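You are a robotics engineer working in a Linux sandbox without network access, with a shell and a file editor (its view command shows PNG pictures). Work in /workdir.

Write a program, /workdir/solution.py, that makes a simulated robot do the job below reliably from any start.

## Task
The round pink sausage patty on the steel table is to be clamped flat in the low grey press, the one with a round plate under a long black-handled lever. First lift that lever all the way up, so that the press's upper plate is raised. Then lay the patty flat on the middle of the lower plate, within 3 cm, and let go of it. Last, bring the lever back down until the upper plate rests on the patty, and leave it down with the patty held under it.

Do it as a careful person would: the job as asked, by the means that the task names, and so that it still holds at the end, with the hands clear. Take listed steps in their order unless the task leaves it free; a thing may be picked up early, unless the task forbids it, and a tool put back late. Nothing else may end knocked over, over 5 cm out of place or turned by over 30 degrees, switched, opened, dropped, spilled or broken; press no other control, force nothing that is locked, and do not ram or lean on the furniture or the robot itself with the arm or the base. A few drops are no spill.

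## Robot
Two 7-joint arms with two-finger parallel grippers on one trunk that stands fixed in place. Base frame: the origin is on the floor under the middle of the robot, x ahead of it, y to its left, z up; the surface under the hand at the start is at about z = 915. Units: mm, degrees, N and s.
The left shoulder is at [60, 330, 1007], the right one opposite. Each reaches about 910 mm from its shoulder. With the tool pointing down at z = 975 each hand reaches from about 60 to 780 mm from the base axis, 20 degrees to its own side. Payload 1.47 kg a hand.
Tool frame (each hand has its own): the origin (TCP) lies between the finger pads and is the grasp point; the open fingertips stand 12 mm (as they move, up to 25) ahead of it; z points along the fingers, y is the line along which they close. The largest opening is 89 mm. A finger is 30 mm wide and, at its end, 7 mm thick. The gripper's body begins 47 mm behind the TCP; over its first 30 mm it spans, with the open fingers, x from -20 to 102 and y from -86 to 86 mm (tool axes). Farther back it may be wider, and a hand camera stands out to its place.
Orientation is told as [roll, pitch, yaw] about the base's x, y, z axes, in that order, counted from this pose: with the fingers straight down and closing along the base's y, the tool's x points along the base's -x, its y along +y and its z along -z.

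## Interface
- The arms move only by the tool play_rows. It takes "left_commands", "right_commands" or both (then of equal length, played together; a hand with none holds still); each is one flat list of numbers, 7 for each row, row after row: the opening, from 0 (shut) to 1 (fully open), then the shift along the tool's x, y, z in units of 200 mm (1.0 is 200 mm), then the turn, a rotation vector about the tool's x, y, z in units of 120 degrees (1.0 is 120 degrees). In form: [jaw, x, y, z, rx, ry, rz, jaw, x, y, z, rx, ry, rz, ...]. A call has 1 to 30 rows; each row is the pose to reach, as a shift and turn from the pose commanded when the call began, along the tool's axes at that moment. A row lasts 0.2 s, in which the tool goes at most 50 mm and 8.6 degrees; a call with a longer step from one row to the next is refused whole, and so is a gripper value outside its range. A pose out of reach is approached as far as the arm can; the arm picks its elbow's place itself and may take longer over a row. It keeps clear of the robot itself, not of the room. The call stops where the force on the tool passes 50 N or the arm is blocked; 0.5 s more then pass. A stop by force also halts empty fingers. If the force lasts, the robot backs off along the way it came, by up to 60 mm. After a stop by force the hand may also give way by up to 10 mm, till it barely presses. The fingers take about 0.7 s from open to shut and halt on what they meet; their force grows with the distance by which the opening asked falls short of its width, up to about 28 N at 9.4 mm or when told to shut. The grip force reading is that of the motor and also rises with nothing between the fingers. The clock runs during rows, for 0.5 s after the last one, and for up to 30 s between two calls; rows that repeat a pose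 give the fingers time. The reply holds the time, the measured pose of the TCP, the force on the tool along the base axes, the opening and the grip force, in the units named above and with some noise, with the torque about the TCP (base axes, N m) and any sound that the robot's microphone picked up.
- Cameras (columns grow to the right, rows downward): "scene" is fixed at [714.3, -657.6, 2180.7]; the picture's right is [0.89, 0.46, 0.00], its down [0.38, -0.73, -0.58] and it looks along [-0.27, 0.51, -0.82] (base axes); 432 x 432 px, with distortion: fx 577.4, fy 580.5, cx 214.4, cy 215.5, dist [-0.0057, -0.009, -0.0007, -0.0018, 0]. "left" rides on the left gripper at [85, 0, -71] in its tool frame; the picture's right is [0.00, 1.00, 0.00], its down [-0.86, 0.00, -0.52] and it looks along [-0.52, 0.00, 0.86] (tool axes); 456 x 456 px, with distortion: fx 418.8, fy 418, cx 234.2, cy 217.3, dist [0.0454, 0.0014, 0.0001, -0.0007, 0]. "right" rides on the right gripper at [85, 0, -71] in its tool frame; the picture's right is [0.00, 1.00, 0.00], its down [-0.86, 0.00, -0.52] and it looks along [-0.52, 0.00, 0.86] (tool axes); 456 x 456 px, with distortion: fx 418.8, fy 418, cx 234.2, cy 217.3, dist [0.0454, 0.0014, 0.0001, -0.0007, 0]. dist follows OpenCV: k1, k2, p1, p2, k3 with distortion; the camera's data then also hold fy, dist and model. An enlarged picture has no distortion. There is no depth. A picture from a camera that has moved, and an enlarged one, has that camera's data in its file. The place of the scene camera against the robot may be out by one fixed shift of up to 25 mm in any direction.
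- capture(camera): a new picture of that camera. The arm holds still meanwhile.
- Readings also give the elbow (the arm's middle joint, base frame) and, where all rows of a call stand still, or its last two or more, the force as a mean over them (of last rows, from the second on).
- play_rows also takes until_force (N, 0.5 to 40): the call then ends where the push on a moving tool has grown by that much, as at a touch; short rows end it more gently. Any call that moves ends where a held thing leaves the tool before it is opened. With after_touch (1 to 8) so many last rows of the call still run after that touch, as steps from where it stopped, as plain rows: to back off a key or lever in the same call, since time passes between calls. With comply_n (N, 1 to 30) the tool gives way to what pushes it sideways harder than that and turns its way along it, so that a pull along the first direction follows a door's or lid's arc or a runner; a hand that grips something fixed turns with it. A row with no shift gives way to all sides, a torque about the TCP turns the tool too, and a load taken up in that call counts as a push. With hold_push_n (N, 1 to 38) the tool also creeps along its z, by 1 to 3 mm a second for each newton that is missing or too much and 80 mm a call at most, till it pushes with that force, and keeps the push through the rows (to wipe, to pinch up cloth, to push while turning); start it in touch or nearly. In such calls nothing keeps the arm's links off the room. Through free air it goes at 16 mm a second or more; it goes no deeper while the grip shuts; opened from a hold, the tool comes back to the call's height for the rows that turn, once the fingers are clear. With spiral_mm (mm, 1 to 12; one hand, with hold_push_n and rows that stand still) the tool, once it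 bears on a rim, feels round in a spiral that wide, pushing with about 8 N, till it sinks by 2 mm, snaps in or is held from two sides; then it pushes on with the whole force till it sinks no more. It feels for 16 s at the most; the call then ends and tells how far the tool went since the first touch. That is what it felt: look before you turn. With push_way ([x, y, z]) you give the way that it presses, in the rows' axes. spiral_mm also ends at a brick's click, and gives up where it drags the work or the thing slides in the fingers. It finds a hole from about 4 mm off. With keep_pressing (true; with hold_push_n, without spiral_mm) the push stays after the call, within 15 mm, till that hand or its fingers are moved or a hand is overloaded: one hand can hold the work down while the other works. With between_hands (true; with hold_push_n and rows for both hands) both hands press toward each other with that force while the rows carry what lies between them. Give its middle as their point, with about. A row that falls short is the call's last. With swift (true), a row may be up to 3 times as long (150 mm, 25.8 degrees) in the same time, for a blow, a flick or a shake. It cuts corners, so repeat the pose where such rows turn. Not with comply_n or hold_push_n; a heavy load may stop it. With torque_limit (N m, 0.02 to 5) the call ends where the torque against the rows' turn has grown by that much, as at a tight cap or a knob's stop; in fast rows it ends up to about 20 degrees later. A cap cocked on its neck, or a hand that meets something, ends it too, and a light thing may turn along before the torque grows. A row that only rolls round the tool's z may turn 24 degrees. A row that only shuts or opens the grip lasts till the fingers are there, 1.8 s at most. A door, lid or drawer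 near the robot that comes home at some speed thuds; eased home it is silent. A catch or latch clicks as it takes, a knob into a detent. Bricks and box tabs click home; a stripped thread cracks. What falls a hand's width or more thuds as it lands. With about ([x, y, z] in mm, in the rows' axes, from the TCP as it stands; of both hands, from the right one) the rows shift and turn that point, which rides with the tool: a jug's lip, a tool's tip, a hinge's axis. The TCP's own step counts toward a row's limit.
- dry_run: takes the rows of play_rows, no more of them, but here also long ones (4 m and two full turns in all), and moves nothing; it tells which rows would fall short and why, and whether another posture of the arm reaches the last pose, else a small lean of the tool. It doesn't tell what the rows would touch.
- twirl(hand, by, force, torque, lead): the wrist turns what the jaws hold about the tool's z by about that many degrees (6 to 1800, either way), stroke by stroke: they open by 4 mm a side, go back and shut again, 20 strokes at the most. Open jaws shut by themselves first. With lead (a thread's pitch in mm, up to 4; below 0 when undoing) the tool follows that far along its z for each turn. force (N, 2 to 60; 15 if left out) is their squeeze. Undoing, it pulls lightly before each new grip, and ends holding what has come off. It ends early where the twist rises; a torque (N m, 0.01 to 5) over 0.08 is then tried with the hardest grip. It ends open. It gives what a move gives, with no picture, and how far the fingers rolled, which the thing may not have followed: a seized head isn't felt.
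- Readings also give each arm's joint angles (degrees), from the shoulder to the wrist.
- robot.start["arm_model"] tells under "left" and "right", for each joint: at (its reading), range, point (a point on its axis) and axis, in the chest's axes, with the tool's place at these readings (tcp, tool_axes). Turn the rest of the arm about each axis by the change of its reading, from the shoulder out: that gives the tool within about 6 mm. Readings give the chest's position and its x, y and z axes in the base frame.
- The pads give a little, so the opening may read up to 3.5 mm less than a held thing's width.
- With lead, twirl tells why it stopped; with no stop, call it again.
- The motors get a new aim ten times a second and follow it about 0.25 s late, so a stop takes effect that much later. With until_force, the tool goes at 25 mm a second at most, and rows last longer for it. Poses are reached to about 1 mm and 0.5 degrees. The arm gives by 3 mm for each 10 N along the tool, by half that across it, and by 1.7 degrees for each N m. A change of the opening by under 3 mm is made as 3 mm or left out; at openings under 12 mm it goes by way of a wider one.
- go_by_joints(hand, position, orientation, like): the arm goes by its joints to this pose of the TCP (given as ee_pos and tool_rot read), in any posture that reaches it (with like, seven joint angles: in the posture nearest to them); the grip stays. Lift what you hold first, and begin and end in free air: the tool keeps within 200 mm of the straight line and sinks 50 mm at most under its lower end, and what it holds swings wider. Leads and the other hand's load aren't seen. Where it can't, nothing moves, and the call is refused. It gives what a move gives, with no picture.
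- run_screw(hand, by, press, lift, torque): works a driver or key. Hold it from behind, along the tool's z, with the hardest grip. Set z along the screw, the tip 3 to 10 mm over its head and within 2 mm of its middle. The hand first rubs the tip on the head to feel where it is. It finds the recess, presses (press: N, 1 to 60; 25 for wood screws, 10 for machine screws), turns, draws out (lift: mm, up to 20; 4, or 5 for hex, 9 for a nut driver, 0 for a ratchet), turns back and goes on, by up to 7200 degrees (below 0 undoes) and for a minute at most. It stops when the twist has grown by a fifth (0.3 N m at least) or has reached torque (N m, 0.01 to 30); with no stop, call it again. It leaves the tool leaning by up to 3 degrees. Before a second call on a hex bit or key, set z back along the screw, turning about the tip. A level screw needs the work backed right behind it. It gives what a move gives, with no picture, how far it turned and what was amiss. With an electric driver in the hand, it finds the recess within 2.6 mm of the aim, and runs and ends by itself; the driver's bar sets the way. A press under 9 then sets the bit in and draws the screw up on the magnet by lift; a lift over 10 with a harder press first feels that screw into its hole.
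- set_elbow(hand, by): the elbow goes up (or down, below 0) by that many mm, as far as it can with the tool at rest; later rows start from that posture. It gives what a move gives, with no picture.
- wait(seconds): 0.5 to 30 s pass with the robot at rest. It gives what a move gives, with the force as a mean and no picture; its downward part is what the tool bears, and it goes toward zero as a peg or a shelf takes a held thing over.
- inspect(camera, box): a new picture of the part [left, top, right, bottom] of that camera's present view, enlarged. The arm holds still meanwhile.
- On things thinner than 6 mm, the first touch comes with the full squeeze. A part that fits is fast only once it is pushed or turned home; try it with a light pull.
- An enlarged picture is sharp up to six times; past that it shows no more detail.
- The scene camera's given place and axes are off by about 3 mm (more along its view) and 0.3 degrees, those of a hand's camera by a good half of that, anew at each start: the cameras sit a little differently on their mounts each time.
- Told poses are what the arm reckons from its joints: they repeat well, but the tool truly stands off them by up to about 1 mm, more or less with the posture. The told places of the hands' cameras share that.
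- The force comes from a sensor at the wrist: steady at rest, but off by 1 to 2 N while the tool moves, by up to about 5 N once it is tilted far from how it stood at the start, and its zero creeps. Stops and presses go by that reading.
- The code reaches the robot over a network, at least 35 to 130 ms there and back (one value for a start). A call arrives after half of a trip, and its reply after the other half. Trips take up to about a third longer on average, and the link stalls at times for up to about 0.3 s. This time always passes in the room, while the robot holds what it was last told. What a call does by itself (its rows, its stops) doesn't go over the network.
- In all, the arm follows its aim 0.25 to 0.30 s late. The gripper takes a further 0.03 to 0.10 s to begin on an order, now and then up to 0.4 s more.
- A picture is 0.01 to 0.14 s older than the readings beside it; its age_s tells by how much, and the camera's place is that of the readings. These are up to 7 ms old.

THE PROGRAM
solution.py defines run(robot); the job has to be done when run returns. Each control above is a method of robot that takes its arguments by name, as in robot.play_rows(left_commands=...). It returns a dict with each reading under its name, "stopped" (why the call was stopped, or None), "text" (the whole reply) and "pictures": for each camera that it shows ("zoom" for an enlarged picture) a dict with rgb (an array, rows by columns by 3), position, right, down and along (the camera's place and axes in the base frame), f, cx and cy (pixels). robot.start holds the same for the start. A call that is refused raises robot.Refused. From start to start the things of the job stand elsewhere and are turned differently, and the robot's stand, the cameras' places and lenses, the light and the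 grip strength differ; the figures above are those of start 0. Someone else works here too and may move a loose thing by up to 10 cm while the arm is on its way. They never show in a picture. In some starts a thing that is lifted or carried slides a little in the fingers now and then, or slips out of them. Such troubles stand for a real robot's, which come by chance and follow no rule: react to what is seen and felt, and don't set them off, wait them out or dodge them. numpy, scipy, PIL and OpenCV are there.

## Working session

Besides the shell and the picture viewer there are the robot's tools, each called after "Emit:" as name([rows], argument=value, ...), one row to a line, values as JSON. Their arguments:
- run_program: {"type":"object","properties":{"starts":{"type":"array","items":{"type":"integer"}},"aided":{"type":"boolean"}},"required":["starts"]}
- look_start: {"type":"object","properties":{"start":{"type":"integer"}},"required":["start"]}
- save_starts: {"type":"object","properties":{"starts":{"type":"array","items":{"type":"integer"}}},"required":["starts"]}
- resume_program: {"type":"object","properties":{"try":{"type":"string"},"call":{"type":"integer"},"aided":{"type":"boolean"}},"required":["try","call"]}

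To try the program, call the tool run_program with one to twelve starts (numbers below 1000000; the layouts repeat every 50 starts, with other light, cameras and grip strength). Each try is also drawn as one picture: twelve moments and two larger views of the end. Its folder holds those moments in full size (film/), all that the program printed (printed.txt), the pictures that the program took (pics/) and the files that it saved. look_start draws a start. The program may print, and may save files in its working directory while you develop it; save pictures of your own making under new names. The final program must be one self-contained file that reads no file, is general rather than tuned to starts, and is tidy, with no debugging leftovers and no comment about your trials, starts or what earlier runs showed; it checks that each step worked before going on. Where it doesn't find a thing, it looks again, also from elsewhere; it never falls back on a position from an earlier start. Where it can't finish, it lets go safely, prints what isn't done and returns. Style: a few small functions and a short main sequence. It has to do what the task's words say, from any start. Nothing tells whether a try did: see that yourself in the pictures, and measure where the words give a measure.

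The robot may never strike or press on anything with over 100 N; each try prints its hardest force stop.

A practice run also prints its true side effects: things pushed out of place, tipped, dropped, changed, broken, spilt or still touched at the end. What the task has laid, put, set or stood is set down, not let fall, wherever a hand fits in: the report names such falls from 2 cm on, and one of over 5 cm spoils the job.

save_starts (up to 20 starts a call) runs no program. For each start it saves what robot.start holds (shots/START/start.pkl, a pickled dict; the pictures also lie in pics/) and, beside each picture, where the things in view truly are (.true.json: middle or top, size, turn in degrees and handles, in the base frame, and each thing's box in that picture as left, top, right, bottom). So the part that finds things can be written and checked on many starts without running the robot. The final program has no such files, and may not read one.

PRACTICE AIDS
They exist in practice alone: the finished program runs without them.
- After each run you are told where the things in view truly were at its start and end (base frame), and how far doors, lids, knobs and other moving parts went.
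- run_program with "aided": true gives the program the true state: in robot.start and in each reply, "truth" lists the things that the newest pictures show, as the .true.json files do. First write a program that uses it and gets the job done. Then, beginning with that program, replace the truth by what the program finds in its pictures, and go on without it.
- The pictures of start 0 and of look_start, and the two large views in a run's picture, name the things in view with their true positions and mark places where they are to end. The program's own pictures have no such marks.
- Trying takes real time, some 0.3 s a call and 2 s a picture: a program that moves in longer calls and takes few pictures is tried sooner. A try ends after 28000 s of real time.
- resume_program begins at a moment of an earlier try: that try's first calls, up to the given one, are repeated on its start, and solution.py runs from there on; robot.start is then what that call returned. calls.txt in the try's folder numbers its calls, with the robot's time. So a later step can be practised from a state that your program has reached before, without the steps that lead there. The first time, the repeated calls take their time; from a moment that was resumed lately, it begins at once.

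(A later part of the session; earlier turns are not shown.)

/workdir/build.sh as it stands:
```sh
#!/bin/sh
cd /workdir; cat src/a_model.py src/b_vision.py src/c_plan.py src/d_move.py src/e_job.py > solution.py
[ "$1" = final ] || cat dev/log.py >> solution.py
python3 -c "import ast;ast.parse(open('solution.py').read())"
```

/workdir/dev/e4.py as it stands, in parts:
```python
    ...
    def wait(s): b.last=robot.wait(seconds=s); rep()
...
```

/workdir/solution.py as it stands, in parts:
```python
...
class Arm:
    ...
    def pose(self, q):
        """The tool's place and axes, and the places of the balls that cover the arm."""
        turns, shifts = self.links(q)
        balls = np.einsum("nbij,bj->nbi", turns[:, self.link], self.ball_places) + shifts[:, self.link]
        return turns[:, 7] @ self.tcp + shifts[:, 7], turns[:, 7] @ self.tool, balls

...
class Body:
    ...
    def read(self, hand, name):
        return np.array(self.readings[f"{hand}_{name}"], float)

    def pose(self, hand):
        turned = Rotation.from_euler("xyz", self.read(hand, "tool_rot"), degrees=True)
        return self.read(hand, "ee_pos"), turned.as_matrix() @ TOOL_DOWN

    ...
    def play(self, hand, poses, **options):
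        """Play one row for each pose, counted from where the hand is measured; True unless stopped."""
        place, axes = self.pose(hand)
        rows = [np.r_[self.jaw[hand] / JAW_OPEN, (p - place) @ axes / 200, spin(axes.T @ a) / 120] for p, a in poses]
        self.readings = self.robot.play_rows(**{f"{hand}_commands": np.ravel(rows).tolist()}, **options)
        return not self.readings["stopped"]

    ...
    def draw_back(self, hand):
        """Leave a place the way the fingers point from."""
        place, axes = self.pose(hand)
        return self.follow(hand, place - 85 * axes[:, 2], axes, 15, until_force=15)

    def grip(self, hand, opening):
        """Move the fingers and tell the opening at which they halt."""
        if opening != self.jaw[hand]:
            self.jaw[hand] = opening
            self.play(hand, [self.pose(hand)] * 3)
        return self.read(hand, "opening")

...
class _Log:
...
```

```bash
cd /workdir && cut -c1-220 runs/009_start2/printed.txt | tail -75; ls runs/009_start2 runs/009_start2/pics | head -80
```

```text
#86 play n9 130.6 l [708.2, 238.5, 937.4] [0.1, -10.8, 30.1] F [-0.4, 0.1, 0.0] op 88.8 0.1 q [   8   32    3   81  -10   60 -135]  LEVER -0.0
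>> ease_down 0.3376214492612975  [0.0s]
#87 play n3 132.0 l [708.2, 238.4, 937.9] [0.0, -10.6, 30.1] F [-0.5, -0.2, 1.0] op 74.0 5.4 q [   8   32    3   81  -10   60 -135]  LEVER -0.0
#88 play n4 133.4 l [708.3, 238.5, 965.8] [0.0, -10.6, 30.1] F [0.0, 0.1, -0.6] op 74.0 4.9 q [   8   31    3   78  -10   64 -136]  LEVER -0.0
#89 play n17 137.4 l [561.6, -15.2, 966.8] [0.2, -10.5, 4.1] F [-0.2, 0.4, -0.5] op 74.0 4.8 q [  23   22   16   92  -15   60 -131]  LEVER -0.0
#90 capture {'camera': 'left'} (' lever', -0.0, [675.0, -12.0, 1124.0]) (' patty', None, [565.0, -15.0, 951.0])
   disc [564.  -15.8 944.5] 0.97
>> find_patty [564.  -15.8 944.5]  [0.0s]
#91 play n1 138.4 l [563.8, -14.8, 966.7] [0.1, -10.5, 4.1] F [-0.1, 0.2, -0.6] op 74.0 5.3 q [  23   22   16   91  -15   60 -131]  LEVER -0.0
#92 play n9 141.0 l [563.6, -14.1, 953.0] [-0.5, -10.5, 4.2] F [-0.5, 0.6, 0.5] op 74.0 5.4 q [  23   22   16   93  -15   58 -131] stopped in row 9 (left hand): the force on the tool changed by as much as was asked; the 
>> ease_down 3.9766199862954754  [0.0s]
>> carry_patty True  [0.1s]
#93 play n3 142.6 l [563.6, -14.1, 953.0] [-0.5, -10.5, 4.3] F [-0.1, 0.4, 0.0] op 88.8 0.1 q [  23   22   16   94  -15   58 -131]  LEVER -0.0
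#94 capture {'camera': 'scene'} (' lever', -0.0, [675.0, -12.0, 1124.0]) (' patty', None, [567.0, -15.0, 936.0])
#95 play n6 146.6 l [547.6, -15.0, 1036.7] [-0.6, -10.6, 4.2] F [0.2, 0.1, 0.2] op 88.8 0.0 q [  23   18   18   86  -13   69 -132]  LEVER -0.0
#96 capture {'camera': 'scene'} (' lever', -0.0, [675.0, -12.0, 1124.0]) (' patty', None, [567.0, -15.0, 936.0])
#97 capture {'camera': 'left'} (' lever', -0.0, [675.0, -12.0, 1124.0]) (' patty', None, [567.0, -15.0, 936.0])
   disc [565.2 -14.6 930. ] 0.94
>> find_patty [565.2 -14.6 930. ]  [0.1s]
>> search Plan left score 0.75 room 1.00 choice [ 54.  84. 100.  54.  46.  84.  22.] q [ 11.  20.  -8.  68.  77.  68. 120.]  [1.2s]
>> search Plan right score -0.03 room 0.39 choice [ 0. 88. 90. 63. 45.  0. 67.] q [ 86.  19. -88. 103. 118.  64.  95.]  [0.8s]
#98 play n3 150.3 l [547.5, -14.9, 1036.3] [-0.5, -10.5, 4.2] F [0.0, 0.2, 0.3] op 55.5 0.0 q [  23   18   18   86  -13   69 -132]  LEVER -0.0
#99 go_b dq0 153.8 l [527.5, -12.8, 1052.1] [-0.9, -12.7, 33.4] F [-0.2, 0.4, 0.1] op 55.5 0.1 q [ 20  18  26  84 -20  77 -98]  LEVER -0.0
#100 go_b dq1 155.3 l [512.1, -4.9, 1074.1] [-6.8, -16.7, 64.4] F [-0.2, 0.1, 0.1] op 55.5 0.0 q [ 17  18  33  82 -28  84 -64]  LEVER -0.0
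#101 go_b dq3 156.8 l [499.6, 5.9, 1102.1] [-18.2, -15.6, 97.6] F [-0.2, 0.2, -0.1] op 55.5 0.1 q [ 15  17  40  80 -34  92 -31]  LEVER -0.0
#102 go_b dq1 158.1 l [530.8, 19.6, 1165.0] [-21.8, 6.3, 129.3] F [-0.2, 0.4, -0.1] op 55.5 0.1 q [ 18  12  29  76 -27  86  -3]  LEVER -0.0
#103 go_b dq8 159.5 l [555.6, 45.5, 1248.9] [-8.6, 27.1, 163.2] F [-0.2, 0.6, -0.1] op 55.5 0.1 q [ 15   7  25  71 -21  80  24]  LEVER -0.0
#104 go_b dq16 161.0 l [567.7, 89.2, 1348.1] [23.6, 32.6, -152.8] F [-0.1, 0.3, 0.2] op 55.5 0.0 q [ 10   1  20  68 -12  73  50]  LEVER -0.0
#105 go_b dq2 162.4 l [595.1, 54.4, 1295.1] [36.8, -7.3, -129.8] F [0.1, 0.4, 0.4] op 55.5 0.1 q [20  7  2 68 17 71 73]  LEVER -0.0
#106 go_b dq4 163.8 l [636.1, 43.2, 1285.2] [25.4, -49.1, -102.5] F [0.0, 0.6, 0.1] op 55.5 0.0 q [13 14  1 68 46 69 97]  LEVER -0.0
#107 go_b dq2 165.1 l [697.5, 75.4, 1305.3] [-58.3, -64.1, -10.4] F [-0.2, 0.5, 0.0] op 55.5 0.0 q [  9  20  -5  68  77  68 120]  LEVER -0.0
#108 play n6 169.3 l [725.4, -6.7, 1284.3] [-57.6, -63.8, -10.5] F [0.0, 0.5, 0.3] op 55.5 0.0 q [ 16  30  -3  57  74  59 124]  LEVER -0.0
#109 play n3 170.9 l [724.3, -7.2, 1284.8] [-57.6, -63.9, -10.6] F [-2.6, 0.4, 0.5] op 23.6 27.8 q [ 16  30  -3  57  74  59 124]  LEVER -0.0
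#110 play n3 172.3 l [725.9, -7.1, 1283.8] [-57.6, -63.9, -10.6] F [-0.2, 0.5, 0.2] op 30.0 0.0 q [ 16  30  -3  57  74  59 124]  LEVER -0.0
#111 play n4 174.2 l [707.9, -0.1, 1280.9] [-56.8, -68.3, -11.8] F [20.7, 1.0, -3.7] op 33.5 9.5 q [ 15  24  -2  68  78  57 114]  LEVER 1.0
#112 play n4 175.6 l [669.0, -0.1, 1286.3] [-56.8, -74.5, -14.1] F [20.1, 7.8, -11.1] op 34.4 11.5 q [ 15  15   0  80  83  57 103]  LEVER 7.9
#113 play n4 177.0 l [627.5, -1.3, 1290.1] [-52.8, -82.1, -21.1] F [20.6, 11.7, -14.1] op 34.8 12.9 q [14  8  2 90 89 58 90]  LEVER 15.4
#114 play n4 178.4 l [582.6, -6.3, 1292.0] [37.9, -87.4, -115.2] F [21.2, 12.6, -8.7] op 34.8 12.1 q [14  1  2 99 93 61 78]  LEVER 23.6
#115 play n4 179.8 l [538.2, -7.5, 1280.9] [89.9, -80.3, -170.0] F [21.3, 13.4, -3.0] op 34.4 12.0 q [ 14  -5   2 108  97  64  66]  LEVER 31.6
#116 play n4 181.2 l [494.8, -10.4, 1263.3] [93.7, -71.8, -177.6] F [19.9, 12.1, 3.2] op 34.4 10.8 q [ 14 -10   2 116  98  69  54]  LEVER 39.7
#117 play n4 182.6 l [454.8, -12.4, 1239.2] [92.5, -64.0, -179.6] F [17.0, 11.0, 8.7] op 34.0 10.6 q [ 15 -14   2 124  98  72  43]  LEVER 47.7
#118 play n4 184.0 l [418.0, -13.5, 1209.4] [90.3, -56.4, 179.1] F [14.5, 7.5, 12.3] op 34.0 9.7 q [ 16 -18   2 131  98  75  32]  LEVER 55.8
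#119 play n4 185.4 l [386.3, -14.6, 1174.4] [87.9, -48.2, 178.4] F [11.2, 5.0, 15.5] op 33.5 9.7 q [ 16 -20   3 137  97  76  21]  LEVER 63.8
#120 play n4 186.9 l [359.4, -14.5, 1134.3] [84.4, -40.5, 177.4] F [7.4, 1.7, 17.9] op 33.5 9.3 q [ 16 -21   3 142  94  77  10]  LEVER 72.1
#121 play n4 188.2 l [338.9, -14.4, 1092.2] [81.9, -32.4, 176.7] F [3.9, -0.9, 19.2] op 33.5 9.1 q [ 17 -21   4 146  93  76  -2]  LEVER 80.2
#122 play n4 189.6 l [323.8, -13.9, 1046.6] [77.6, -24.6, 176.4] F [1.8, -2.5, 19.2] op 33.5 9.2 q [ 17 -20   6 150  91  74 -13]  LEVER 88.5
#123 play n4 191.0 l [316.4, -13.8, 1008.4] [74.9, -18.6, 176.0] F [0.1, -2.8, 19.1] op 33.5 9.8 q [ 17 -18   7 152  92  71 -23]  LEVER 95.2
#124 play n1 191.8 l [316.2, -13.8, 1005.2] [75.1, -18.0, 175.8] F [-1.2, -2.5, 19.2] op 33.5 9.0 q [ 17 -17   7 152  92  71 -24]  LEVER 95.8
#125 play n1 192.7 l [315.9, -13.7, 1002.8] [74.8, -17.4, 175.9] F [-1.2, -2.1, 19.2] op 33.5 9.6 q [ 17 -17   8 152  92  70 -25]  LEVER 96.2
#126 play n1 193.4 l [315.6, -13.9, 1000.2] [74.9, -17.1, 175.8] F [-1.2, -2.6, 19.1] op 33.5 9.4 q [ 17 -17   8 152  92  70 -26]  LEVER 96.7
#127 play n1 194.2 l [315.3, -13.8, 997.0] [75.1, -16.7, 175.8] F [-1.2, -2.3, 19.3] op 33.5 9.1 q [ 17 -16   8 153  93  70 -27]  LEVER 97.2
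#128 play n1 195.0 l [314.9, -13.8, 994.1] [74.8, -16.2, 175.9] F [0.3, -3.7, 18.8] op 33.5 9.3 q [ 17 -16   8 153  93  70 -28]  LEVER 97.7
#129 play n1 195.8 l [314.6, -13.8, 991.1] [74.5, -15.6, 176.1] F [1.1, -4.3, 17.9] op 33.5 9.2 q [ 18 -16   8 153  93  69 -29]  LEVER 98.2
#130 play n1 196.6 l [314.4, -13.8, 988.6] [74.7, -15.1, 176.0] F [0.8, -4.0, 19.0] op 33.5 9.9 q [ 18 -16   8 153  94  69 -30]  LEVER 98.6
#131 play n1 197.4 l [314.2, -13.7, 986.0] [74.9, -14.8, 176.0] F [0.1, -3.3, 19.7] op 33.5 9.2 q [ 18 -16   8 153  94  69 -31]  LEVER 99.1
#132 play n1 198.2 l [314.0, -13.6, 983.8] [74.7, -14.2, 176.1] F [-0.2, -3.1, 20.1] op 34.0 9.9 q [ 18 -16   8 154  94  69 -32]  LEVER 99.5
#133 play n1 199.0 l [313.8, -13.6, 981.3] [74.7, -13.4, 176.1] F [-0.6, -2.8, 21.4] op 34.0 10.7 q [ 18 -15   8 154  95  69 -33]  LEVER 99.9
#134 play n1 200.0 l [313.8, -13.6, 979.5] [75.0, -13.0, 176.0] F [-1.8, -1.9, 25.5] op 34.8 12.4 q [ 18 -15   8 154  95  69 -34]  LEVER 100.1
#135 play n1 200.8 l [314.0, -13.8, 978.9] [74.9, -12.5, 175.8] F [-3.0, -1.0, 28.5] op 35.2 13.4 q [ 18 -15   8 154  95  69 -34]  LEVER 100.2
#136 play n3 203.5 l [314.7, -14.2, 982.8] [75.1, -12.3, 175.8] F [0.0, 0.5, 0.1] op 55.5 0.0 q [ 18 -15   8 154  95  69 -34]  LEVER 99.2
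#137 play n1 204.3 l [313.2, -11.6, 973.0] [72.6, -14.7, 176.4] F [0.5, -1.2, 12.3] op 58.0 6.3 q [ 18 -15   8 154  93  68 -31]  LEVER 99.3
#138 capture {'camera': 'scene'} (' lever', 99.3, [480.0, -15.0, 966.0]) (' patty', None, [567.0, -15.0, 936.0])
#139 play n6 205.9 l [314.8, -4.8, 975.7] [72.1, -15.1, 176.6] F [1.2, 0.7, 2.6] op 56.0 2.0 q [ 17 -16   8 154  91  68 -30] stopped in row 2 (left hand): the force on the tool changed by as much as was asked; the comman
#140 capture {'camera': 'scene'} (' lever', 99.3, [480.0, -15.0, 965.0]) (' patty', None, [567.0, -15.0, 936.0])
#141 go_b dq0 208.9 l [313.4, 79.3, 1055.6] [84.0, -16.4, 173.2] F [-0.2, 0.3, 0.1] op 55.5 0.1 q [  9 -26  -7 156  80  89 -24]  LEVER 99.3
#142 go_b dq1 210.1 l [260.9, 162.3, 1124.4] [95.2, -15.5, 167.4] F [0.0, 0.4, 0.0] op 55.5 0.0 q [  1 -36 -22 159  68 109 -18]  LEVER 99.3
#143 go_b dq33 211.6 l [173.7, 251.1, 1227.4] [44.0, 20.3, 164.7] F [0.0, 0.4, 0.1] op 55.5 0.2 q [-27 -58 -11 126  42 128 -33]  LEVER 99.3
#144 go_b dq1 213.0 l [137.9, 298.9, 1286.8] [18.5, 17.1, 168.4] F [-0.1, 0.4, 0.1] op 55.5 0.0 q [  3 -61  -9 105  17 122  -6]  LEVER 99.3
#145 go_b dq0 214.3 l [80.0, 330.1, 1355.7] [-0.1, 20.0, 179.9] F [0.0, 0.2, -0.1] op 55.5 0.1 q [  0 -55   0  80   0 135   0]  LEVER 99.3
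>> work_lever True angle -0.2 [6.1s]
#146 capture {'camera': 'scene'} (' lever', 99.3, [480.0, -15.0, 966.0]) (' patty', None, [567.0, -15.0, 936.0])
>> lever_angle 1.0  [0.0s]
[{'name': 'tortilla press lever', 'centre': [480.0, -15.0, 966.0], 'handles': [[335.0, -18.0, 984.0]], 'moves': 'turns', 'axis': [0.02, -1.0, 0.0], 'pivot': [645.0, -13.0, 962.0], 'now': 99.3, 'shut_open': [0.0, 102.0]},
[{'name': 'tortilla press lever', 'centre': [480.0, -15.0, 966.0], 'handles': [[335.0, -18.0, 984.0]], 'moves': 'turns', 'axis': [0.02, -1.0, 0.0], 'pivot': [645.0, -13.0, 962.0], 'now': 99.3, 'shut_open': [0.0, 102.0]},
[{'name': 'tortilla press lever', 'centre': [480.0, -15.0, 966.0], 'handles': [[335.0, -18.0, 984.0]], 'moves': 'turns', 'axis': [0.02, -1.0, 0.0], 'pivot': [645.0, -13.0, 962.0], 'now': 99.3, 'shut_open': [0.0, 102.0]},
runs/009_start2:
calls.txt
film
film.png
pics
printed.txt
solution.py

runs/009_start2/pics:
000_left.json
000_left.png
000_right.json
000_right.png
000_scene.json
000_scene.png
001_scene.json
001_scene.png
014_right.json
014_right.png
019_scene.json
019_scene.png
060_scene.json
060_scene.png
062_scene.json
062_scene.png
070_scene.json
070_scene.png
071_scene.json
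071_scene.png
080_left.json
080_left.png
083_left.json
083_left.png
090_scene.json
090_scene.png
098_left.json
098_left.png
101_left.json
101_left.png
109_left.json
109_left.png
114_scene.json
114_scene.png
116_scene.json
116_scene.png
117_left.json
117_left.png
163_scene.json
163_scene.png
165_scene.json
165_scene.png
171_scene.json
171_scene.png
173_scene.json
173_scene.png
175_scene.json
175_scene.png
177_scene.json
177_scene.png
```

```bash
cd /workdir && cut -c1-200 runs/009_start2/printed.txt | sed -n 20,100p; sed -n 155,170p runs/009_start2/calls.txt | cut -c1-400; tail -20 runs/009_start2/solution.py
```

```text
#15 capture {'camera': 'scene'} (' lever', 95.0, [481.0, -15.0, 978.0]) (' patty', None, [631.0, 275.0, 921.0])
>> fit_press Press [628.9 -16.9 180.7] fruit []  [0.4s]
>> note_fruit None [array([511.5, 173. , 915. ]), array([485.8, 258.9, 915. ])] [0.3s]
   disc [630.6 274.1 915. ] 0.56
>> find_patty [630.6 274.1 915. ]  [0.1s]
>> search Plan left score 0.83 room 1.00 choice [ 63.  65. 100.  41.  46.  36.  82.] q [ -2. -12.   4. 150.  79.  94. -29.]  [1.0s]
>> search Plan right score 0.10 room 0.50 choice [24. 52. 79. 65. 64. 68.  2.] q [ 21.   2. -24. 136.  68. 103. -30.]  [0.8s]
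#16 play n3 30.6 l [80.4, 330.0, 1355.3] [-0.1, 20.2, -179.8] F [0.0, -0.1, -0.1] op 56.0 0.0 q [  0 -55   0  80   0 135   0]  LEVER 95.0
#17 go_b dq26 34.0 l [87.6, 334.6, 1337.5] [28.2, 36.9, 172.4] F [0.1, 0.4, 0.0] op 56.0 0.1 q [-30 -57 -25  97  35 135 -35]  LEVER 95.0
#18 go_b dq0 35.5 l [232.5, 185.5, 1180.1] [22.2, 23.7, 149.2] F [0.2, 0.1, 0.1] op 56.0 0.0 q [ -2 -62   2 133  33  99 -28]  LEVER 95.0
#19 go_b dq2 36.8 l [288.1, 113.4, 1105.8] [57.5, 5.8, 158.5] F [0.4, 0.1, 0.0] op 56.0 0.0 q [  0 -36   2 141  56  95 -28]  LEVER 95.0
#20 go_b dq2 38.1 l [338.2, 75.1, 1022.0] [84.6, -19.3, 169.6] F [0.1, 0.2, -0.1] op 56.0 0.1 q [  0 -11   2 150  79  93 -30]  LEVER 95.0
#21 play n6 42.3 l [319.1, -13.9, 1013.7] [84.5, -19.2, 169.7] F [-0.1, 0.3, -0.1] op 56.0 0.1 q [  8 -11  12 150  94  83 -30]  LEVER 95.0
#22 play n3 43.9 l [319.1, -13.8, 1013.6] [84.3, -19.7, 169.8] F [-0.1, 0.2, 0.0] op 23.6 28.1 q [  8 -11  12 150  94  82 -30]  LEVER 95.0
#23 play n3 45.3 l [319.1, -13.8, 1013.7] [84.3, -19.7, 169.8] F [-0.1, 0.3, -0.2] op 30.0 0.0 q [  8 -11  12 150  94  82 -30]  LEVER 95.0
#24 play n4 47.3 l [322.0, -13.3, 1036.1] [86.5, -23.4, 169.9] F [-2.5, 0.2, -22.5] op 34.0 10.5 q [  8 -13  11 150  95  84 -24]  LEVER 92.1
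#25 play n4 48.7 l [335.0, -12.3, 1079.6] [90.5, -30.6, 168.9] F [-7.5, 2.5, -21.6] op 34.0 11.3 q [  8 -15  10 147  96  87 -12]  LEVER 84.2
#26 play n4 50.0 l [354.7, -11.2, 1122.2] [94.2, -37.6, 168.9] F [-11.3, 7.7, -19.9] op 34.4 11.5 q [  8 -17   8 144  99  87   0]  LEVER 76.1
#27 play n4 51.5 l [379.8, -10.0, 1161.0] [99.2, -45.4, 167.7] F [-15.8, 11.3, -16.7] op 34.4 12.1 q [  8 -16   8 140 103  87  11]  LEVER 68.1
#28 play n4 52.9 l [411.3, -11.7, 1197.1] [103.8, -52.8, 166.7] F [-16.9, 9.7, -15.1] op 34.4 12.3 q [  8 -15   8 135 106  84  22]  LEVER 59.8
#29 play n4 54.2 l [445.9, -11.7, 1227.8] [109.1, -60.8, 164.6] F [-18.0, 7.5, -13.1] op 34.0 11.3 q [  8 -13   7 129 107  80  34]  LEVER 51.7
#30 play n4 55.6 l [485.6, -11.0, 1253.9] [115.7, -68.3, 161.4] F [-19.0, 6.7, -10.5] op 34.0 11.1 q [  8 -10   8 122 108  75  44]  LEVER 43.5
#31 play n4 57.0 l [527.9, -10.5, 1273.6] [128.3, -75.7, 151.8] F [-20.1, 5.4, -7.8] op 33.5 10.6 q [  8  -5   8 114 108  70  55]  LEVER 35.4
#32 play n4 58.5 l [573.0, -8.7, 1287.1] [154.8, -82.4, 128.8] F [-20.7, 4.1, -5.6] op 33.5 10.1 q [  8   0   8 105 106  64  66]  LEVER 27.3
#33 play n4 59.9 l [619.1, -8.6, 1295.0] [-134.4, -83.5, 60.5] F [-20.5, 3.1, -2.0] op 33.5 9.5 q [  9   7   8  95 102  59  78]  LEVER 19.3
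#34 play n4 61.3 l [665.3, -7.2, 1295.2] [-95.0, -77.5, 24.0] F [-20.4, 2.9, 1.9] op 33.5 10.2 q [10 14  8 84 96 54 91]  LEVER 11.3
#35 play n4 62.7 l [704.4, -6.8, 1290.6] [-84.1, -71.0, 15.7] F [-19.5, 1.9, 5.9] op 33.5 10.1 q [ 11  21   7  74  89  51 104]  LEVER 4.5
#36 play n1 63.5 l [706.8, -7.1, 1289.9] [-83.4, -70.5, 14.8] F [-19.5, 1.2, 6.5] op 33.5 9.9 q [ 11  22   6  73  89  52 105]  LEVER 4.1
#37 play n1 64.3 l [709.4, -6.7, 1289.7] [-82.6, -70.2, 14.1] F [-19.4, 1.2, 5.9] op 33.5 10.0 q [ 11  23   6  72  88  52 106]  LEVER 3.6
#38 play n1 65.1 l [713.1, -6.8, 1288.7] [-82.1, -69.7, 13.8] F [-19.1, 1.2, 6.0] op 33.5 9.6 q [ 11  24   6  71  88  52 106]  LEVER 3.0
#39 play n1 65.8 l [715.5, -6.8, 1288.2] [-82.0, -69.1, 13.5] F [-17.6, 0.2, 6.8] op 33.5 9.2 q [ 11  24   6  70  87  52 108]  LEVER 2.6
#40 play n1 66.6 l [718.7, -6.7, 1287.4] [-81.6, -68.6, 13.2] F [-19.5, 0.5, 6.0] op 33.5 10.3 q [ 11  25   6  69  87  52 109]  LEVER 2.0
#41 play n1 67.4 l [721.3, -6.8, 1286.8] [-81.3, -68.2, 13.0] F [-18.6, 0.1, 5.9] op 33.5 9.8 q [ 11  26   6  68  86  52 109]  LEVER 1.6
#42 play n1 68.2 l [724.4, -6.6, 1286.3] [-81.0, -68.1, 12.8] F [-19.2, 0.7, 5.2] op 33.5 9.6 q [ 11  26   6  67  86  52 110]  LEVER 1.1
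#43 play n1 69.0 l [726.8, -6.6, 1285.7] [-81.1, -67.4, 12.5] F [-17.7, 0.1, 6.7] op 33.5 10.1 q [ 11  27   6  66  86  53 111]  LEVER 0.6
#44 play n1 69.8 l [729.8, -6.6, 1284.8] [-80.6, -66.9, 12.2] F [-19.1, 0.6, 6.3] op 33.5 9.7 q [ 11  28   6  65  85  53 112]  LEVER 0.1
#45 play n1 70.6 l [730.7, -6.9, 1284.9] [-80.5, -66.6, 11.9] F [-23.2, 2.1, 5.8] op 34.0 11.4 q [ 11  28   6  64  85  53 113]  LEVER -0.0
#46 play n1 71.4 l [731.8, -7.9, 1285.1] [-80.5, -66.4, 11.8] F [-26.5, 1.5, 6.1] op 34.8 13.2 q [ 11  29   6  64  84  53 113]  LEVER -0.0
#47 play n3 72.8 l [740.7, -6.1, 1279.3] [-79.0, -65.1, 11.8] F [-5.4, -4.5, 6.4] op 57.2 3.9 q [ 12  30   5  63  84  52 115]  LEVER -0.0
#48 play n2 74.0 l [732.7, -1.3, 1268.2] [-77.3, -66.8, 10.4] F [0.0, 0.5, 0.2] op 55.5 0.1 q [ 11  27   6  68  85  52 110]  LEVER -0.0
#49 capture {'camera': 'scene'} (' lever', -0.0, [675.0, -12.0, 1124.0]) (' patty', None, [631.0, 275.0, 921.0])
#50 play n6 78.0 l [700.7, 77.1, 1274.9] [-77.2, -66.8, 10.3] F [0.2, 0.4, 0.0] op 55.5 0.0 q [  3  16   4  82  88  60 107]  LEVER -0.0
#51 capture {'camera': 'scene'} (' lever', -0.0, [675.0, -12.0, 1124.0]) (' patty', None, [631.0, 275.0, 921.0])
#52 go_b dq0 80.1 l [596.3, 69.4, 1346.9] [34.7, -71.8, -113.1] F [0.1, 0.5, 0.2] op 55.5 0.0 q [ 3  4  4 81 73 73 89]  LEVER -0.0
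#53 go_b dq1 81.4 l [489.3, 86.2, 1380.5] [50.0, -41.4, -140.3] F [0.0, 0.3, 0.2] op 55.5 0.1 q [ 2 -8  3 82 58 85 71]  LEVER -0.0
#54 go_b dq1 82.5 l [389.7, 128.1, 1388.5] [44.1, -14.3, -150.7] F [0.0, 0.0, 0.1] op 55.5 0.1 q [  2 -20   2  82  44  97  53]  LEVER -0.0
#55 go_b dq1 83.7 l [293.4, 190.4, 1384.9] [31.6, 6.1, -160.5] F [0.1, 0.4, 0.2] op 55.5 0.0 q [  1 -32   1  81  30 110  35]  LEVER -0.0
#56 go_b dq1 84.8 l [192.7, 261.6, 1374.9] [15.3, 17.3, -171.1] F [0.3, 0.0, 0.0] op 55.5 0.1 q [  0 -44   1  81  15 122  18]  LEVER -0.0
#57 go_b dq1 85.9 l [81.6, 329.4, 1354.5] [0.4, 20.2, -179.7] F [0.5, 0.2, 0.1] op 55.5 0.1 q [  0 -55   0  81   0 135   0]  LEVER -0.0
>> work_lever True angle 100.6 [3.9s]
#58 capture {'camera': 'scene'} (' lever', -0.0, [675.0, -12.0, 1124.0]) (' patty', None, [631.0, 275.0, 921.0])
>> lever_angle 100.0  [0.0s]
#59 capture {'camera': 'scene'} (' lever', -0.0, [675.0, -12.0, 1124.0]) (' patty', None, [631.0, 275.0, 921.0])
>> note_fruit None [array([511.5, 173. , 915. ]), array([485.8, 258.9, 915. ])] [0.3s]
   disc [630.8 274.4 915. ] 0.53
>> find_patty [630.8 274.4 915. ]  [0.1s]
>> search Plan left score 0.89 room 1.00 choice [45. 62. 33.  6. 44. 52.] q [   4.   15.    5.   90.   -7.   72. -120.]  [1.3s]
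>> search Plan right score 0.64 room 1.00 choice [87. 16. 37.  0. 51. 53.] q [-105.  -44.  139.   74.   40.   35.  -18.]  [1.1s]
>> plan_carry (Plan left score 0.89 room 1.00 choice [45. 62. 33.  6. 44. 52.] q [   4.   15.    5.   90.   -7.   72. -120.], [564.9 -15.2 930. ])  [2.4s]
#60 play n3 91.2 l [80.4, 330.5, 1355.5] [0.2, 20.1, -179.8] F [-0.1, 0.2, -0.1] op 88.8 0.0 q [  0 -55   0  80   0 135   0]  LEVER -0.0
#61 go_b dq1 95.1 l [264.2, 304.4, 1324.1] [-10.0, 9.0, 153.9] F [-0.3, 0.0, -0.1] op 88.8 0.0 q [ -8 -38   8  88   0 117 -26]  LEVER -0.0
#62 go_b dq1 96.3 l [386.9, 304.3, 1264.8] [-13.9, 1.1, 127.0] F [0.3, 0.2, -0.1] op 88.8 0.1 q [ -6 -27  10  95  -4 100 -50]  LEVER -0.0
#63 go_b dq0 97.6 l [484.9, 288.3, 1176.9] [-13.0, -7.6, 98.2] F [-1.1, 0.4, 0.0] op 88.8 0.1 q [ -5 -16  13 102  -7  83 -74]  LEVER -0.0
#64 go_b dq2 98.8 l [562.0, 279.0, 1110.1] [-5.9, -7.7, 73.4] F [0.0, 0.3, 0.0] op 88.8 0.1 q [ -3   0  12  96  -7  78 -97]  LEVER -0.0
#65 go_b dq2 100.1 l [623.6, 267.0, 1020.4] [0.2, -5.6, 48.9] F [-0.2, 0.3, 0.0] op 88.8 0.0 q [   2   15    7   90   -7   72 -120]  LEVER -0.0
#66 capture {'camera': 'left'} (' lever', -0.0, [675.0, -12.0, 1124.0]) (' patty', None, [631.0, 275.0, 921.0])
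   disc [629.5 273.4 915. ] 0.92
>> find_patty [629.5 273.4 915. ]  [0.1s]
#67 play n4 102.5 l [628.0, 269.8, 971.3] [-0.4, -5.7, 49.6] F [0.0, 0.3, 0.3] op 88.8 0.1 q [   2   17    7   96   -7   64 -119]  LEVER -0.0
#68 capture {'camera': 'left'} (' lever', -0.0, [675.0, -12.0, 1124.0]) (' patty', None, [711.0, 241.0, 921.0])
   disc [700.5 238.  915. ] 0.42
>> find_patty None  [0.1s]
#69 play n4 104.0 l [624.1, 266.4, 1020.6] [0.1, -5.6, 49.0] F [0.1, 0.1, -0.2] op 88.8 0.1 q [   2   15    7   90   -7   72 -120]  LEVER -0.0
#70 go_b dq2 107.4 l [512.4, 277.5, 1158.1] [-1.4, -6.9, 78.2] F [-0.3, 0.3, 0.1] op 88.8 0.2 q [  4  -4   6  90  -6  92 -92]  LEVER -0.0
#71 go_b dq0 108.9 l [429.0, 305.9, 1285.8] [-14.0, 1.4, 111.8] F [0.1, 0.0, 0.0] op 88.8 0.0 q [  4 -19   2  86  -5 100 -63]  LEVER -0.0
#72 go_b dq0 110.3 l [309.1, 329.4, 1376.8] [-16.6, 19.3, 141.8] F [0.1, 0.2, 0.0] op 88.8 0.0 q [  3 -34   0  82  -3 108 -34]  LEVER -0.0
#73 go_b dq0 111.7 l [80.2, 330.3, 1355.8] [0.0, 20.2, 179.9] F [-0.1, 0.4, 0.0] op 88.8 0.1 q [  0 -55   0  80   0 135   0]  LEVER -0.0
#74 capture {'camera': 'scene'} (' lever', -0.0, [675.0, -12.0, 1124.0]) (' patty', None, [711.0, 241.0, 921.0])
>> note_fruit None [array([511.5, 173. , 915. ]), array([485.8, 258.9, 915. ])] [0.3s]
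   disc [714.5 240.1 915. ] 0.61
>> find_patty [714.5 240.1 915. ]  [0.1s]
    globals()[name] = g
for _n in 'fit_press lever_angle search find_patty plan_carry ease_down carry_patty'.split(): _trace(_n)
_trace('note_fruit', lambda p, press: press.fruit)
_trace('work_lever', lambda b, press, g: f'angle {press.angle:.1f}')
_fd = find_disc
def find_disc(pic, im, c, r, h):
    v = _fd(pic, im, c, r, h)
    if r == PATTY_RADIUS: print('   disc', v[0], round(v[1], 2))
    return v
_run = run
def run(robot): _run(_Log(robot))
_db = Body.draw_back
def _draw(self, hand):
    self.robot.capture(camera="scene"); v = _db(self, hand); self.robot.capture(camera="scene"); return v
Body.draw_back = _draw
_run2 = run
def run(robot):
    _run2(robot)
    for k in range(3):
        robot.wait(seconds=10); print([t for t in robot.capture(camera="scene")['truth'] if t['name'] in ('tortilla press lever', 'sausage patty')])
```

```bash
cd /workdir && head -5 runs/009_start2/calls.txt | cut -c1-300; wc -l runs/009_start2/calls.txt; tail -25 runs/009_start2/calls.txt | cut -c1-300; cut -c1-200 runs/008_start2/printed.txt | tail -22
```

```text
1 0.1 s capture
2 8.2 s go_by_joints
3 9.5 s go_by_joints
4 10.7 s go_by_joints
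5 11.9 s go_by_joints
152 runs/009_start2/calls.txt
128 195.0 s play_rows
129 195.8 s play_rows
130 196.6 s play_rows
131 197.4 s play_rows
132 198.2 s play_rows
133 199.0 s play_rows
134 200.0 s play_rows
135 200.8 s play_rows
136 203.5 s play_rows
137 204.3 s play_rows
138 204.4 s capture
139 205.9 s play_rows
140 205.9 s capture
141 208.9 s go_by_joints
142 210.1 s go_by_joints
143 211.6 s go_by_joints
144 213.0 s go_by_joints
145 214.3 s go_by_joints
146 214.4 s capture
147 224.9 s wait
148 225.0 s capture
149 235.6 s wait
150 235.6 s capture
151 246.2 s wait
152 246.2 s capture
#101 play n1 158.3 l [323.6, -12.4, 1010.8] [80.3, -17.6, 173.0] F [6.8, 4.7, 17.7] op 32.8 9.5 q [-15 -16  34 151  96  84 -28] 
#102 play n1 159.1 l [322.9, -12.4, 1007.3] [80.2, -16.7, 173.1] F [7.0, 4.6, 17.9] op 32.8 9.5 q [-14 -16  35 151  97  84 -30] 
#103 play n1 159.9 l [322.8, -12.5, 1004.9] [80.0, -16.5, 173.0] F [6.5, 4.6, 17.8] op 32.8 9.3 q [-15 -16  35 151  96  83 -30] 
#104 play n1 160.8 l [322.1, -13.0, 1001.2] [79.5, -15.9, 172.9] F [5.0, 3.2, 17.4] op 32.8 9.2 q [-14 -16  35 151  96  83 -31] 
#105 play n1 161.6 l [322.3, -12.8, 998.8] [79.3, -15.6, 173.2] F [6.0, 3.7, 18.1] op 32.8 9.5 q [-14 -16  35 151  96  82 -31] 
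#106 play n1 162.4 l [321.8, -13.3, 996.0] [79.3, -14.9, 172.7] F [4.9, 4.4, 18.7] op 32.8 9.8 q [-14 -15  35 151  96  82 -33] 
#107 play n1 163.2 l [321.7, -13.5, 992.6] [79.1, -14.7, 172.9] F [4.6, 4.8, 18.4] op 32.8 9.4 q [-14 -14  36 151  96  82 -33] 
#108 play n1 164.0 l [321.2, -13.4, 990.6] [79.0, -14.0, 173.0] F [5.9, 2.4, 18.6] op 33.2 9.4 q [-14 -14  36 152  96  81 -34] 
#109 play n1 164.8 l [320.9, -13.5, 987.0] [78.8, -13.7, 173.2] F [5.0, 2.8, 18.5] op 32.8 9.2 q [-14 -14  36 152  97  81 -35] 
#110 play n1 165.6 l [320.8, -13.4, 984.4] [78.7, -13.0, 173.2] F [4.0, 4.8, 19.3] op 33.2 9.7 q [-14 -14  36 152  97  80 -36] 
#111 play n1 166.4 l [320.5, -13.3, 982.2] [78.8, -12.2, 173.1] F [3.6, 5.1, 20.4] op 33.2 10.0 q [-14 -13  36 152  97  80 -37] 
#112 play n1 167.2 l [320.3, -13.8, 979.7] [78.9, -11.8, 172.9] F [2.7, 5.5, 23.8] op 34.0 12.0 q [-14 -13  36 152  97  80 -38] 
#113 play n1 168.0 l [320.5, -14.0, 978.3] [79.0, -11.5, 172.7] F [1.3, 5.8, 27.1] op 34.4 13.3 q [-14 -12  36 152  97  80 -39] 
#114 play n3 169.2 l [320.9, -14.2, 979.9] [79.1, -11.5, 172.6] F [-0.4, -2.3, 7.3] op 30.8 3.6 q [-14 -12  36 152  97  80 -39] 
#115 play n3 171.7 l [321.0, -14.0, 981.5] [79.4, -11.2, 172.6] F [0.2, 0.4, 0.2] op 55.5 0.1 q [-14 -13  36 152  97  80 -39] 
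#116 play n5 173.3 l [335.1, 75.3, 993.1] [78.7, -11.3, 172.6] F [-0.3, 0.4, 0.4] op 55.5 0.0 q [-22 -15  24 152  81  91 -38] 
#117 go_b dq2 174.7 l [300.2, 104.4, 1123.2] [52.8, -1.0, 153.3] F [-0.1, 0.4, 0.0] op 55.5 0.1 q [-12 -28  15 129  54 105 -25] 
#118 go_b dq2 176.8 l [227.3, 195.6, 1249.1] [18.3, 2.6, 155.7] F [0.0, 0.4, 0.2] op 55.5 0.0 q [ -5 -42   8 104  26 120 -12] 
#119 go_b dq0 178.2 l [80.5, 330.0, 1355.2] [0.3, 20.2, -179.7] F [0.1, 0.5, 0.1] op 55.5 0.1 q [  0 -55   0  80   0 135   0] 
>> work_lever True angle -1.1 [2.0s]
#120 capture {'camera': 'scene'}
>> lever_angle 0.5  [0.0s]
```

```bash
cd /workdir && ./build.sh && cat >> solution.py <<'E'
def run(robot):
    robot = _Log(robot)
    class B(Body):
        def __init__(s, r): s.robot, s.readings, s.jaw = r, r.start, {'left': 30.0}
    b = B(robot)
    def rec(): print('    ', b.readings['text'][:400].replace('\n', ' | ') if 'gave' in b.readings['text'] or 'ease' in b.readings['text'] else '')
    for k in range(9):
        p, a = b.pose('left'); b.play('left', [(p + [0, 0, 2.0], a)]); rec()
    b.grip('left', 56); print(b.readings['text'])
    p, a = b.pose('left'); b.play('left', [(p + [0, 0, 0.5], a)]); rec()
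    robot.wait(seconds=5); robot.capture(camera='scene')
    p, a = b.pose('left'); b.draw_back('left'); robot.capture(camera='scene')
E
```

```text
(no output)
```

Emit:
resume_program(try="009_start2", call=135, aided=true)

```text
start 2: the program ran to its end; ended at 221 s after 15 calls; force stops 0; side effects: none; picture: runs/010_start2/film.png
truly, at the start (base frame, mm): tortilla press lever middle [481.0, -15.0, 978.0], turned to 95.0 degrees (shut 0.0, open 102.0); sausage patty middle [631.0, 275.0, 921.0], turned -134.0 degrees; tortilla press plate top [565.0, -14.0, 930.0], turned -89.0 degrees; can opener crank middle [602.0, -407.0, 1274.0], turned to 0.0 degrees (shut 0.0, open 360.0); can opener head middle [605.0, -353.0, 1147.0], slid to 0.0 (shut 0.0, open 85.0); orange half middle [484.0, 258.0, 933.0], turned -89.0 degrees; citrus press lever middle [668.0, 408.0, 1294.0], turned to -0.0 degrees (shut 0.0, open 110.0); juice glass middle [415.0, 574.0, 958.0], turned -89.0 degrees; orange half middle [510.0, 172.0, 933.0], turned -89.0 degrees
truly, at the end (base frame, mm): tortilla press lever middle [480.0, -15.0, 966.0], turned to 99.2 degrees (shut 0.0, open 102.0); sausage patty middle [567.0, -15.0, 936.0], turned -159.0 degrees; tortilla press plate top [565.0, -14.0, 930.0], turned -89.0 degrees; orange half middle [510.0, 172.0, 933.0], turned -89.0 degrees; orange half middle [484.0, 258.0, 933.0], turned -89.0 degrees; rolling pin drawer middle [570.0, -144.0, 799.0], slid to 0.0 (shut 0.0, open 338.0)
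truly, parts that move: tortilla press lever turns from 0 (shut) to 102 (open) degrees: 95 at the start, -0 to 100.3 on the way, 99.2 at the end; can opener crank turns from 0 (shut) to 360 (open) degrees: 0 at the start, 0 to 0 on the way, 0 at the end; can opener head slides from 0 (shut) to 85 (open) mm: 0 at the start, 0 to 0 on the way, 0 at the end; citrus press lever turns from 0 (shut) to 110 (open) degrees: -0 at the start, -0 to -0 on the way, -0 at the end; rolling pin drawer slides from 0 (shut) to 338 (open) mm: 0 at the start, 0 to 0 on the way, 0 at the end; scoop drawer slides from 0 (shut) to 338 (open) mm: 0 at the start, 0 to 0 on the way, 0 at the end
18 -15   8 154  95  68 -34]  LEVER 100.3
     
#4 play n1 204.0 l [314.0, -13.7, 979.7] [74.1, -12.8, 176.3] F [2.4, -4.8, 14.1] op 33.2 7.1 q [ 18 -16   8 154  95  68 -33]  LEVER 100.3
     
#5 play n1 204.8 l [314.0, -13.7, 980.2] [73.9, -12.9, 176.4] F [4.0, -5.7, 10.1] op 32.5 5.6 q [ 18 -16   8 154  95  68 -33]  LEVER 100.3
     
#6 play n1 205.6 l [314.2, -13.7, 980.6] [73.9, -13.0, 176.5] F [5.3, -4.6, 8.1] op 32.0 4.8 q [ 18 -16   8 154  95  68 -33]  LEVER 100.2
     
#7 play n1 206.4 l [313.3, -13.4, 981.4] [73.8, -13.0, 176.5] F [4.6, -4.0, 5.9] op 31.6 3.3 q [ 18 -16   8 154  94  68 -32]  LEVER 100.1
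     
#8 play n1 207.2 l [312.7, -12.7, 982.7] [73.7, -13.1, 176.4] F [3.5, -2.8, 4.1] op 31.2 3.0 q [ 18 -17   8 154  94  68 -32]  LEVER 100.0
     
#9 play n1 208.0 l [312.0, -12.5, 984.1] [73.6, -13.0, 176.4] F [2.1, -2.0, 2.6] op 30.8 1.8 q [ 18 -17   8 154  94  68 -32]  LEVER 100.0
     
#10 play n3 210.0 l [312.0, -12.6, 984.5] [73.6, -13.0, 176.4] F [0.1, 0.5, -0.1] op 55.5 0.1 q [ 18 -17   8 154  94  68 -32]  LEVER 99.2
time_s: 210.0
left_ee_pos: [312.0, -12.6, 984.5]
left_tool_rot: [73.6, -13.0, 176.4]
left_force: [0.1, 0.5, -0.1]
left_mean force: [0.2, 0.39, 0.09]
left_ft_torque: [-0.03, 0.04, -0.06]
left_opening: 55.5
left_grip_force: 0.1
left_joint angles: [17.8, -17.0, 8.5, 154.1, 94.0, 67.7, -31.5]
left_elbow: [22.8, 334.1, 1302.0]
right_ee_pos: [81.8, -329.4, 1354.8]
right_tool_rot: [0.1, 20.0, -179.9]
right_force: [-0.5, -0.1, 0.0]
right_mean force: [-0.48, -0.24, 0.15]
right_ft_torque: [0.01, -0.07, 0.0]
right_opening: 88.8
right_grip_force: 0.1
right_joint angles: [0.0, -55.0, 0.1, 80.3, 0.0, 134.8, 0.0]
right_elbow: [-150.1, -330.3, 1218.1]
left joints allow a turn about the tool's z of: [140.0, -200.0]
chest position: [0.1, 0.1, 1006.8]
chest axes: [[1.0, 0.0, 0.0], [0.0, 1.0, 0.0], [0.0, 0.0, 1.0]]
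#11 play n1 210.8 l [311.8, -11.0, 982.2] [73.6, -13.1, 176.4] F [0.0, 0.3, 0.1] op 55.5 0.1 q [ 18 -17   8 154  94  68 -32]  LEVER 99.2
     
#12 wait  216.3 r [81.9, -329.3, 1354.8] [0.1, 20.0, -179.9] F [-0.5, -0.3, 0.4] op 88.8 0.1 q [  0 -55   0  80   0 135   0]  LEVER 99.2
#13 capture {'camera': 'scene'} (' lever', 99.2, [480.0, -15.0, 966.0]) (' patty', None, [567.0, -15.0, 936.0])
#14 play n6 220.4 l [321.8, 69.3, 1005.7] [73.7, -13.0, 176.4] F [-0.1, 0.2, 0.0] op 55.5 0.1 q [ 10 -24  -2 156  78  78 -28]  LEVER 99.2
#15 capture {'camera': 'scene'} (' lever', 99.2, [480.0, -15.0, 966.0]) (' patty', None, [567.0, -15.0, 936.0])
```

```bash
cd /workdir && ./build.sh && cat >> solution.py <<'E'
def run(robot):
    robot = _Log(robot)
    class B(Body):
        def __init__(s, r): s.robot, s.readings, s.jaw = r, r.start, {'left': 30.0}
    b = B(robot)
    def step(d):
        p, a = b.pose('left'); b.play('left', [(p + [0, 0, d], a)])
    for k in range(6): step(2.5)
    b.grip('left', 40); robot.wait(seconds=2); robot.capture(camera='scene'); b.grip('left', 30)
    for k in range(12): step(-2.5)
    for k in range(7): step(2.5)
    b.grip('left', 40); robot.wait(seconds=2); robot.capture(camera='scene'); b.grip('left', 30)
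    for k in range(14):
        step(-2.5)
        if b.read('left', 'force')[2] > 42: break
    for k in range(14):
        step(2.5)
        if b.read('left', 'force')[2] < 3: break
    b.grip('left', 50); robot.wait(seconds=2); robot.capture(camera='scene')
E
```

```text
(no output)
```

Emit:
resume_program(try="009_start2", call=126, aided=true)

```text
start 2: the program ran to its end; ended at 249 s after 60 calls; force stops 0; side effects: none; picture: runs/011_start2/film.png
truly, at the start (base frame, mm): tortilla press lever middle [481.0, -15.0, 978.0], turned to 95.0 degrees (shut 0.0, open 102.0); sausage patty middle [631.0, 275.0, 921.0], turned -134.0 degrees; tortilla press plate top [565.0, -14.0, 930.0], turned -89.0 degrees; can opener crank middle [602.0, -407.0, 1274.0], turned to 0.0 degrees (shut 0.0, open 360.0); can opener head middle [605.0, -353.0, 1147.0], slid to 0.0 (shut 0.0, open 85.0); orange half middle [484.0, 258.0, 933.0], turned -89.0 degrees; citrus press lever middle [668.0, 408.0, 1294.0], turned to -0.0 degrees (shut 0.0, open 110.0); juice glass middle [415.0, 574.0, 958.0], turned -89.0 degrees; orange half middle [510.0, 172.0, 933.0], turned -89.0 degrees
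truly, at the end (base frame, mm): tortilla press lever middle [480.0, -15.0, 964.0], turned to 99.8 degrees (shut 0.0, open 102.0); sausage patty middle [567.0, -15.0, 936.0], turned -159.0 degrees; tortilla press plate top [565.0, -14.0, 930.0], turned -89.0 degrees; orange half middle [510.0, 172.0, 933.0], turned -89.0 degrees; orange half middle [484.0, 258.0, 933.0], turned -89.0 degrees; rolling pin drawer middle [570.0, -144.0, 799.0], slid to 0.0 (shut 0.0, open 338.0)
truly, parts that move: tortilla press lever turns from 0 (shut) to 102 (open) degrees: 95 at the start, -0 to 100.7 on the way, 99.8 at the end; can opener crank turns from 0 (shut) to 360 (open) degrees: 0 at the start, 0 to 0 on the way, 0 at the end; can opener head slides from 0 (shut) to 85 (open) mm: 0 at the start, 0 to 0 on the way, 0 at the end; citrus press lever turns from 0 (shut) to 110 (open) degrees: -0 at the start, -0 to -0 on the way, -0 at the end; rolling pin drawer slides from 0 (shut) to 338 (open) mm: 0 at the start, 0 to 0 on the way, 0 at the end; scoop drawer slides from 0 (shut) to 338 (open) mm: 0 at the start, 0 to 0 on the way, 0 at the end
8
#43 play n1 233.9 l [315.6, -13.0, 980.1] [75.1, -15.5, 175.6] F [-3.9, -0.7, 25.5] op 34.4 11.6 q [ 17 -14   8 153  94  70 -32]  LEVER 100.0
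#44 play n1 234.7 l [315.8, -13.3, 978.9] [75.2, -15.4, 175.6] F [-3.6, -1.1, 27.6] op 34.8 12.9 q [ 17 -14   8 153  94  70 -32]  LEVER 100.1
#45 play n1 235.5 l [315.6, -13.5, 978.0] [75.3, -15.3, 175.5] F [-4.7, -0.5, 30.7] op 35.2 14.4 q [ 17 -13   8 153  94  70 -32]  LEVER 100.2
#46 play n1 236.3 l [315.8, -13.6, 976.5] [75.4, -15.1, 175.5] F [-5.0, -0.3, 32.7] op 35.6 15.2 q [ 17 -13   8 153  94  70 -33]  LEVER 100.4
#47 play n1 237.1 l [316.4, -13.8, 975.2] [75.5, -15.0, 175.5] F [-4.3, -0.9, 34.6] op 36.0 16.4 q [ 17 -13   8 153  94  70 -33]  LEVER 100.6
#48 play n1 237.9 l [316.4, -13.7, 975.3] [75.3, -15.1, 175.5] F [-2.4, -2.4, 30.2] op 35.2 14.5 q [ 17 -13   8 153  94  70 -33]  LEVER 100.6
#49 play n1 238.7 l [316.4, -13.8, 975.7] [75.1, -15.4, 175.6] F [-0.9, -3.4, 26.1] op 34.8 12.9 q [ 17 -13   8 153  94  70 -32]  LEVER 100.6
#50 play n1 239.5 l [316.4, -13.7, 976.0] [74.9, -15.6, 175.7] F [-1.4, -2.7, 22.8] op 34.0 11.2 q [ 17 -13   8 153  94  70 -32]  LEVER 100.7
#51 play n1 240.3 l [316.4, -13.7, 976.5] [74.7, -16.0, 175.7] F [0.6, -4.1, 18.2] op 33.5 9.4 q [ 17 -13   8 153  94  70 -31]  LEVER 100.6
#52 play n1 241.1 l [316.5, -14.0, 977.1] [74.6, -16.3, 175.8] F [2.4, -5.3, 13.9] op 32.8 7.1 q [ 17 -13   8 153  94  70 -31]  LEVER 100.6
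#53 play n1 241.9 l [316.4, -14.1, 977.5] [74.4, -16.6, 175.9] F [3.7, -6.3, 10.0] op 32.5 6.1 q [ 17 -14   8 153  94  70 -30]  LEVER 100.6
#54 play n1 242.7 l [316.4, -13.8, 978.5] [74.3, -16.8, 176.0] F [4.3, -6.1, 7.3] op 32.0 4.2 q [ 17 -14   8 153  93  70 -30]  LEVER 100.5
#55 play n1 243.5 l [315.5, -12.8, 980.0] [74.3, -17.0, 176.0] F [3.2, -4.5, 5.3] op 31.6 3.3 q [ 17 -14   8 153  93  70 -29]  LEVER 100.4
#56 play n1 244.3 l [314.5, -12.1, 981.5] [74.2, -17.1, 176.1] F [1.6, -1.3, 3.7] op 30.8 1.8 q [ 17 -15   8 153  93  70 -29]  LEVER 100.3
#57 play n1 245.1 l [314.1, -12.1, 982.3] [74.1, -17.3, 176.1] F [1.5, -1.2, 1.9] op 30.8 1.6 q [ 17 -15   8 153  93  70 -28]  LEVER 100.2
#58 play n3 246.5 l [313.6, -11.2, 981.4] [74.1, -17.3, 176.1] F [0.0, 0.4, 0.0] op 49.6 0.1 q [ 17 -15   8 153  93  70 -28]  LEVER 99.8
#59 wait  249.1 r [81.8, -329.7, 1354.7] [0.1, 20.0, -179.9] F [-0.4, -0.5, 0.2] op 88.8 0.1 q [  0 -55   0  80   0 135   0]  LEVER 99.8
#60 capture {'camera': 'scene'} (' lever', 99.8, [480.0, -15.0, 964.0]) (' patty', None, [567.0, -15.0, 936.0])
```

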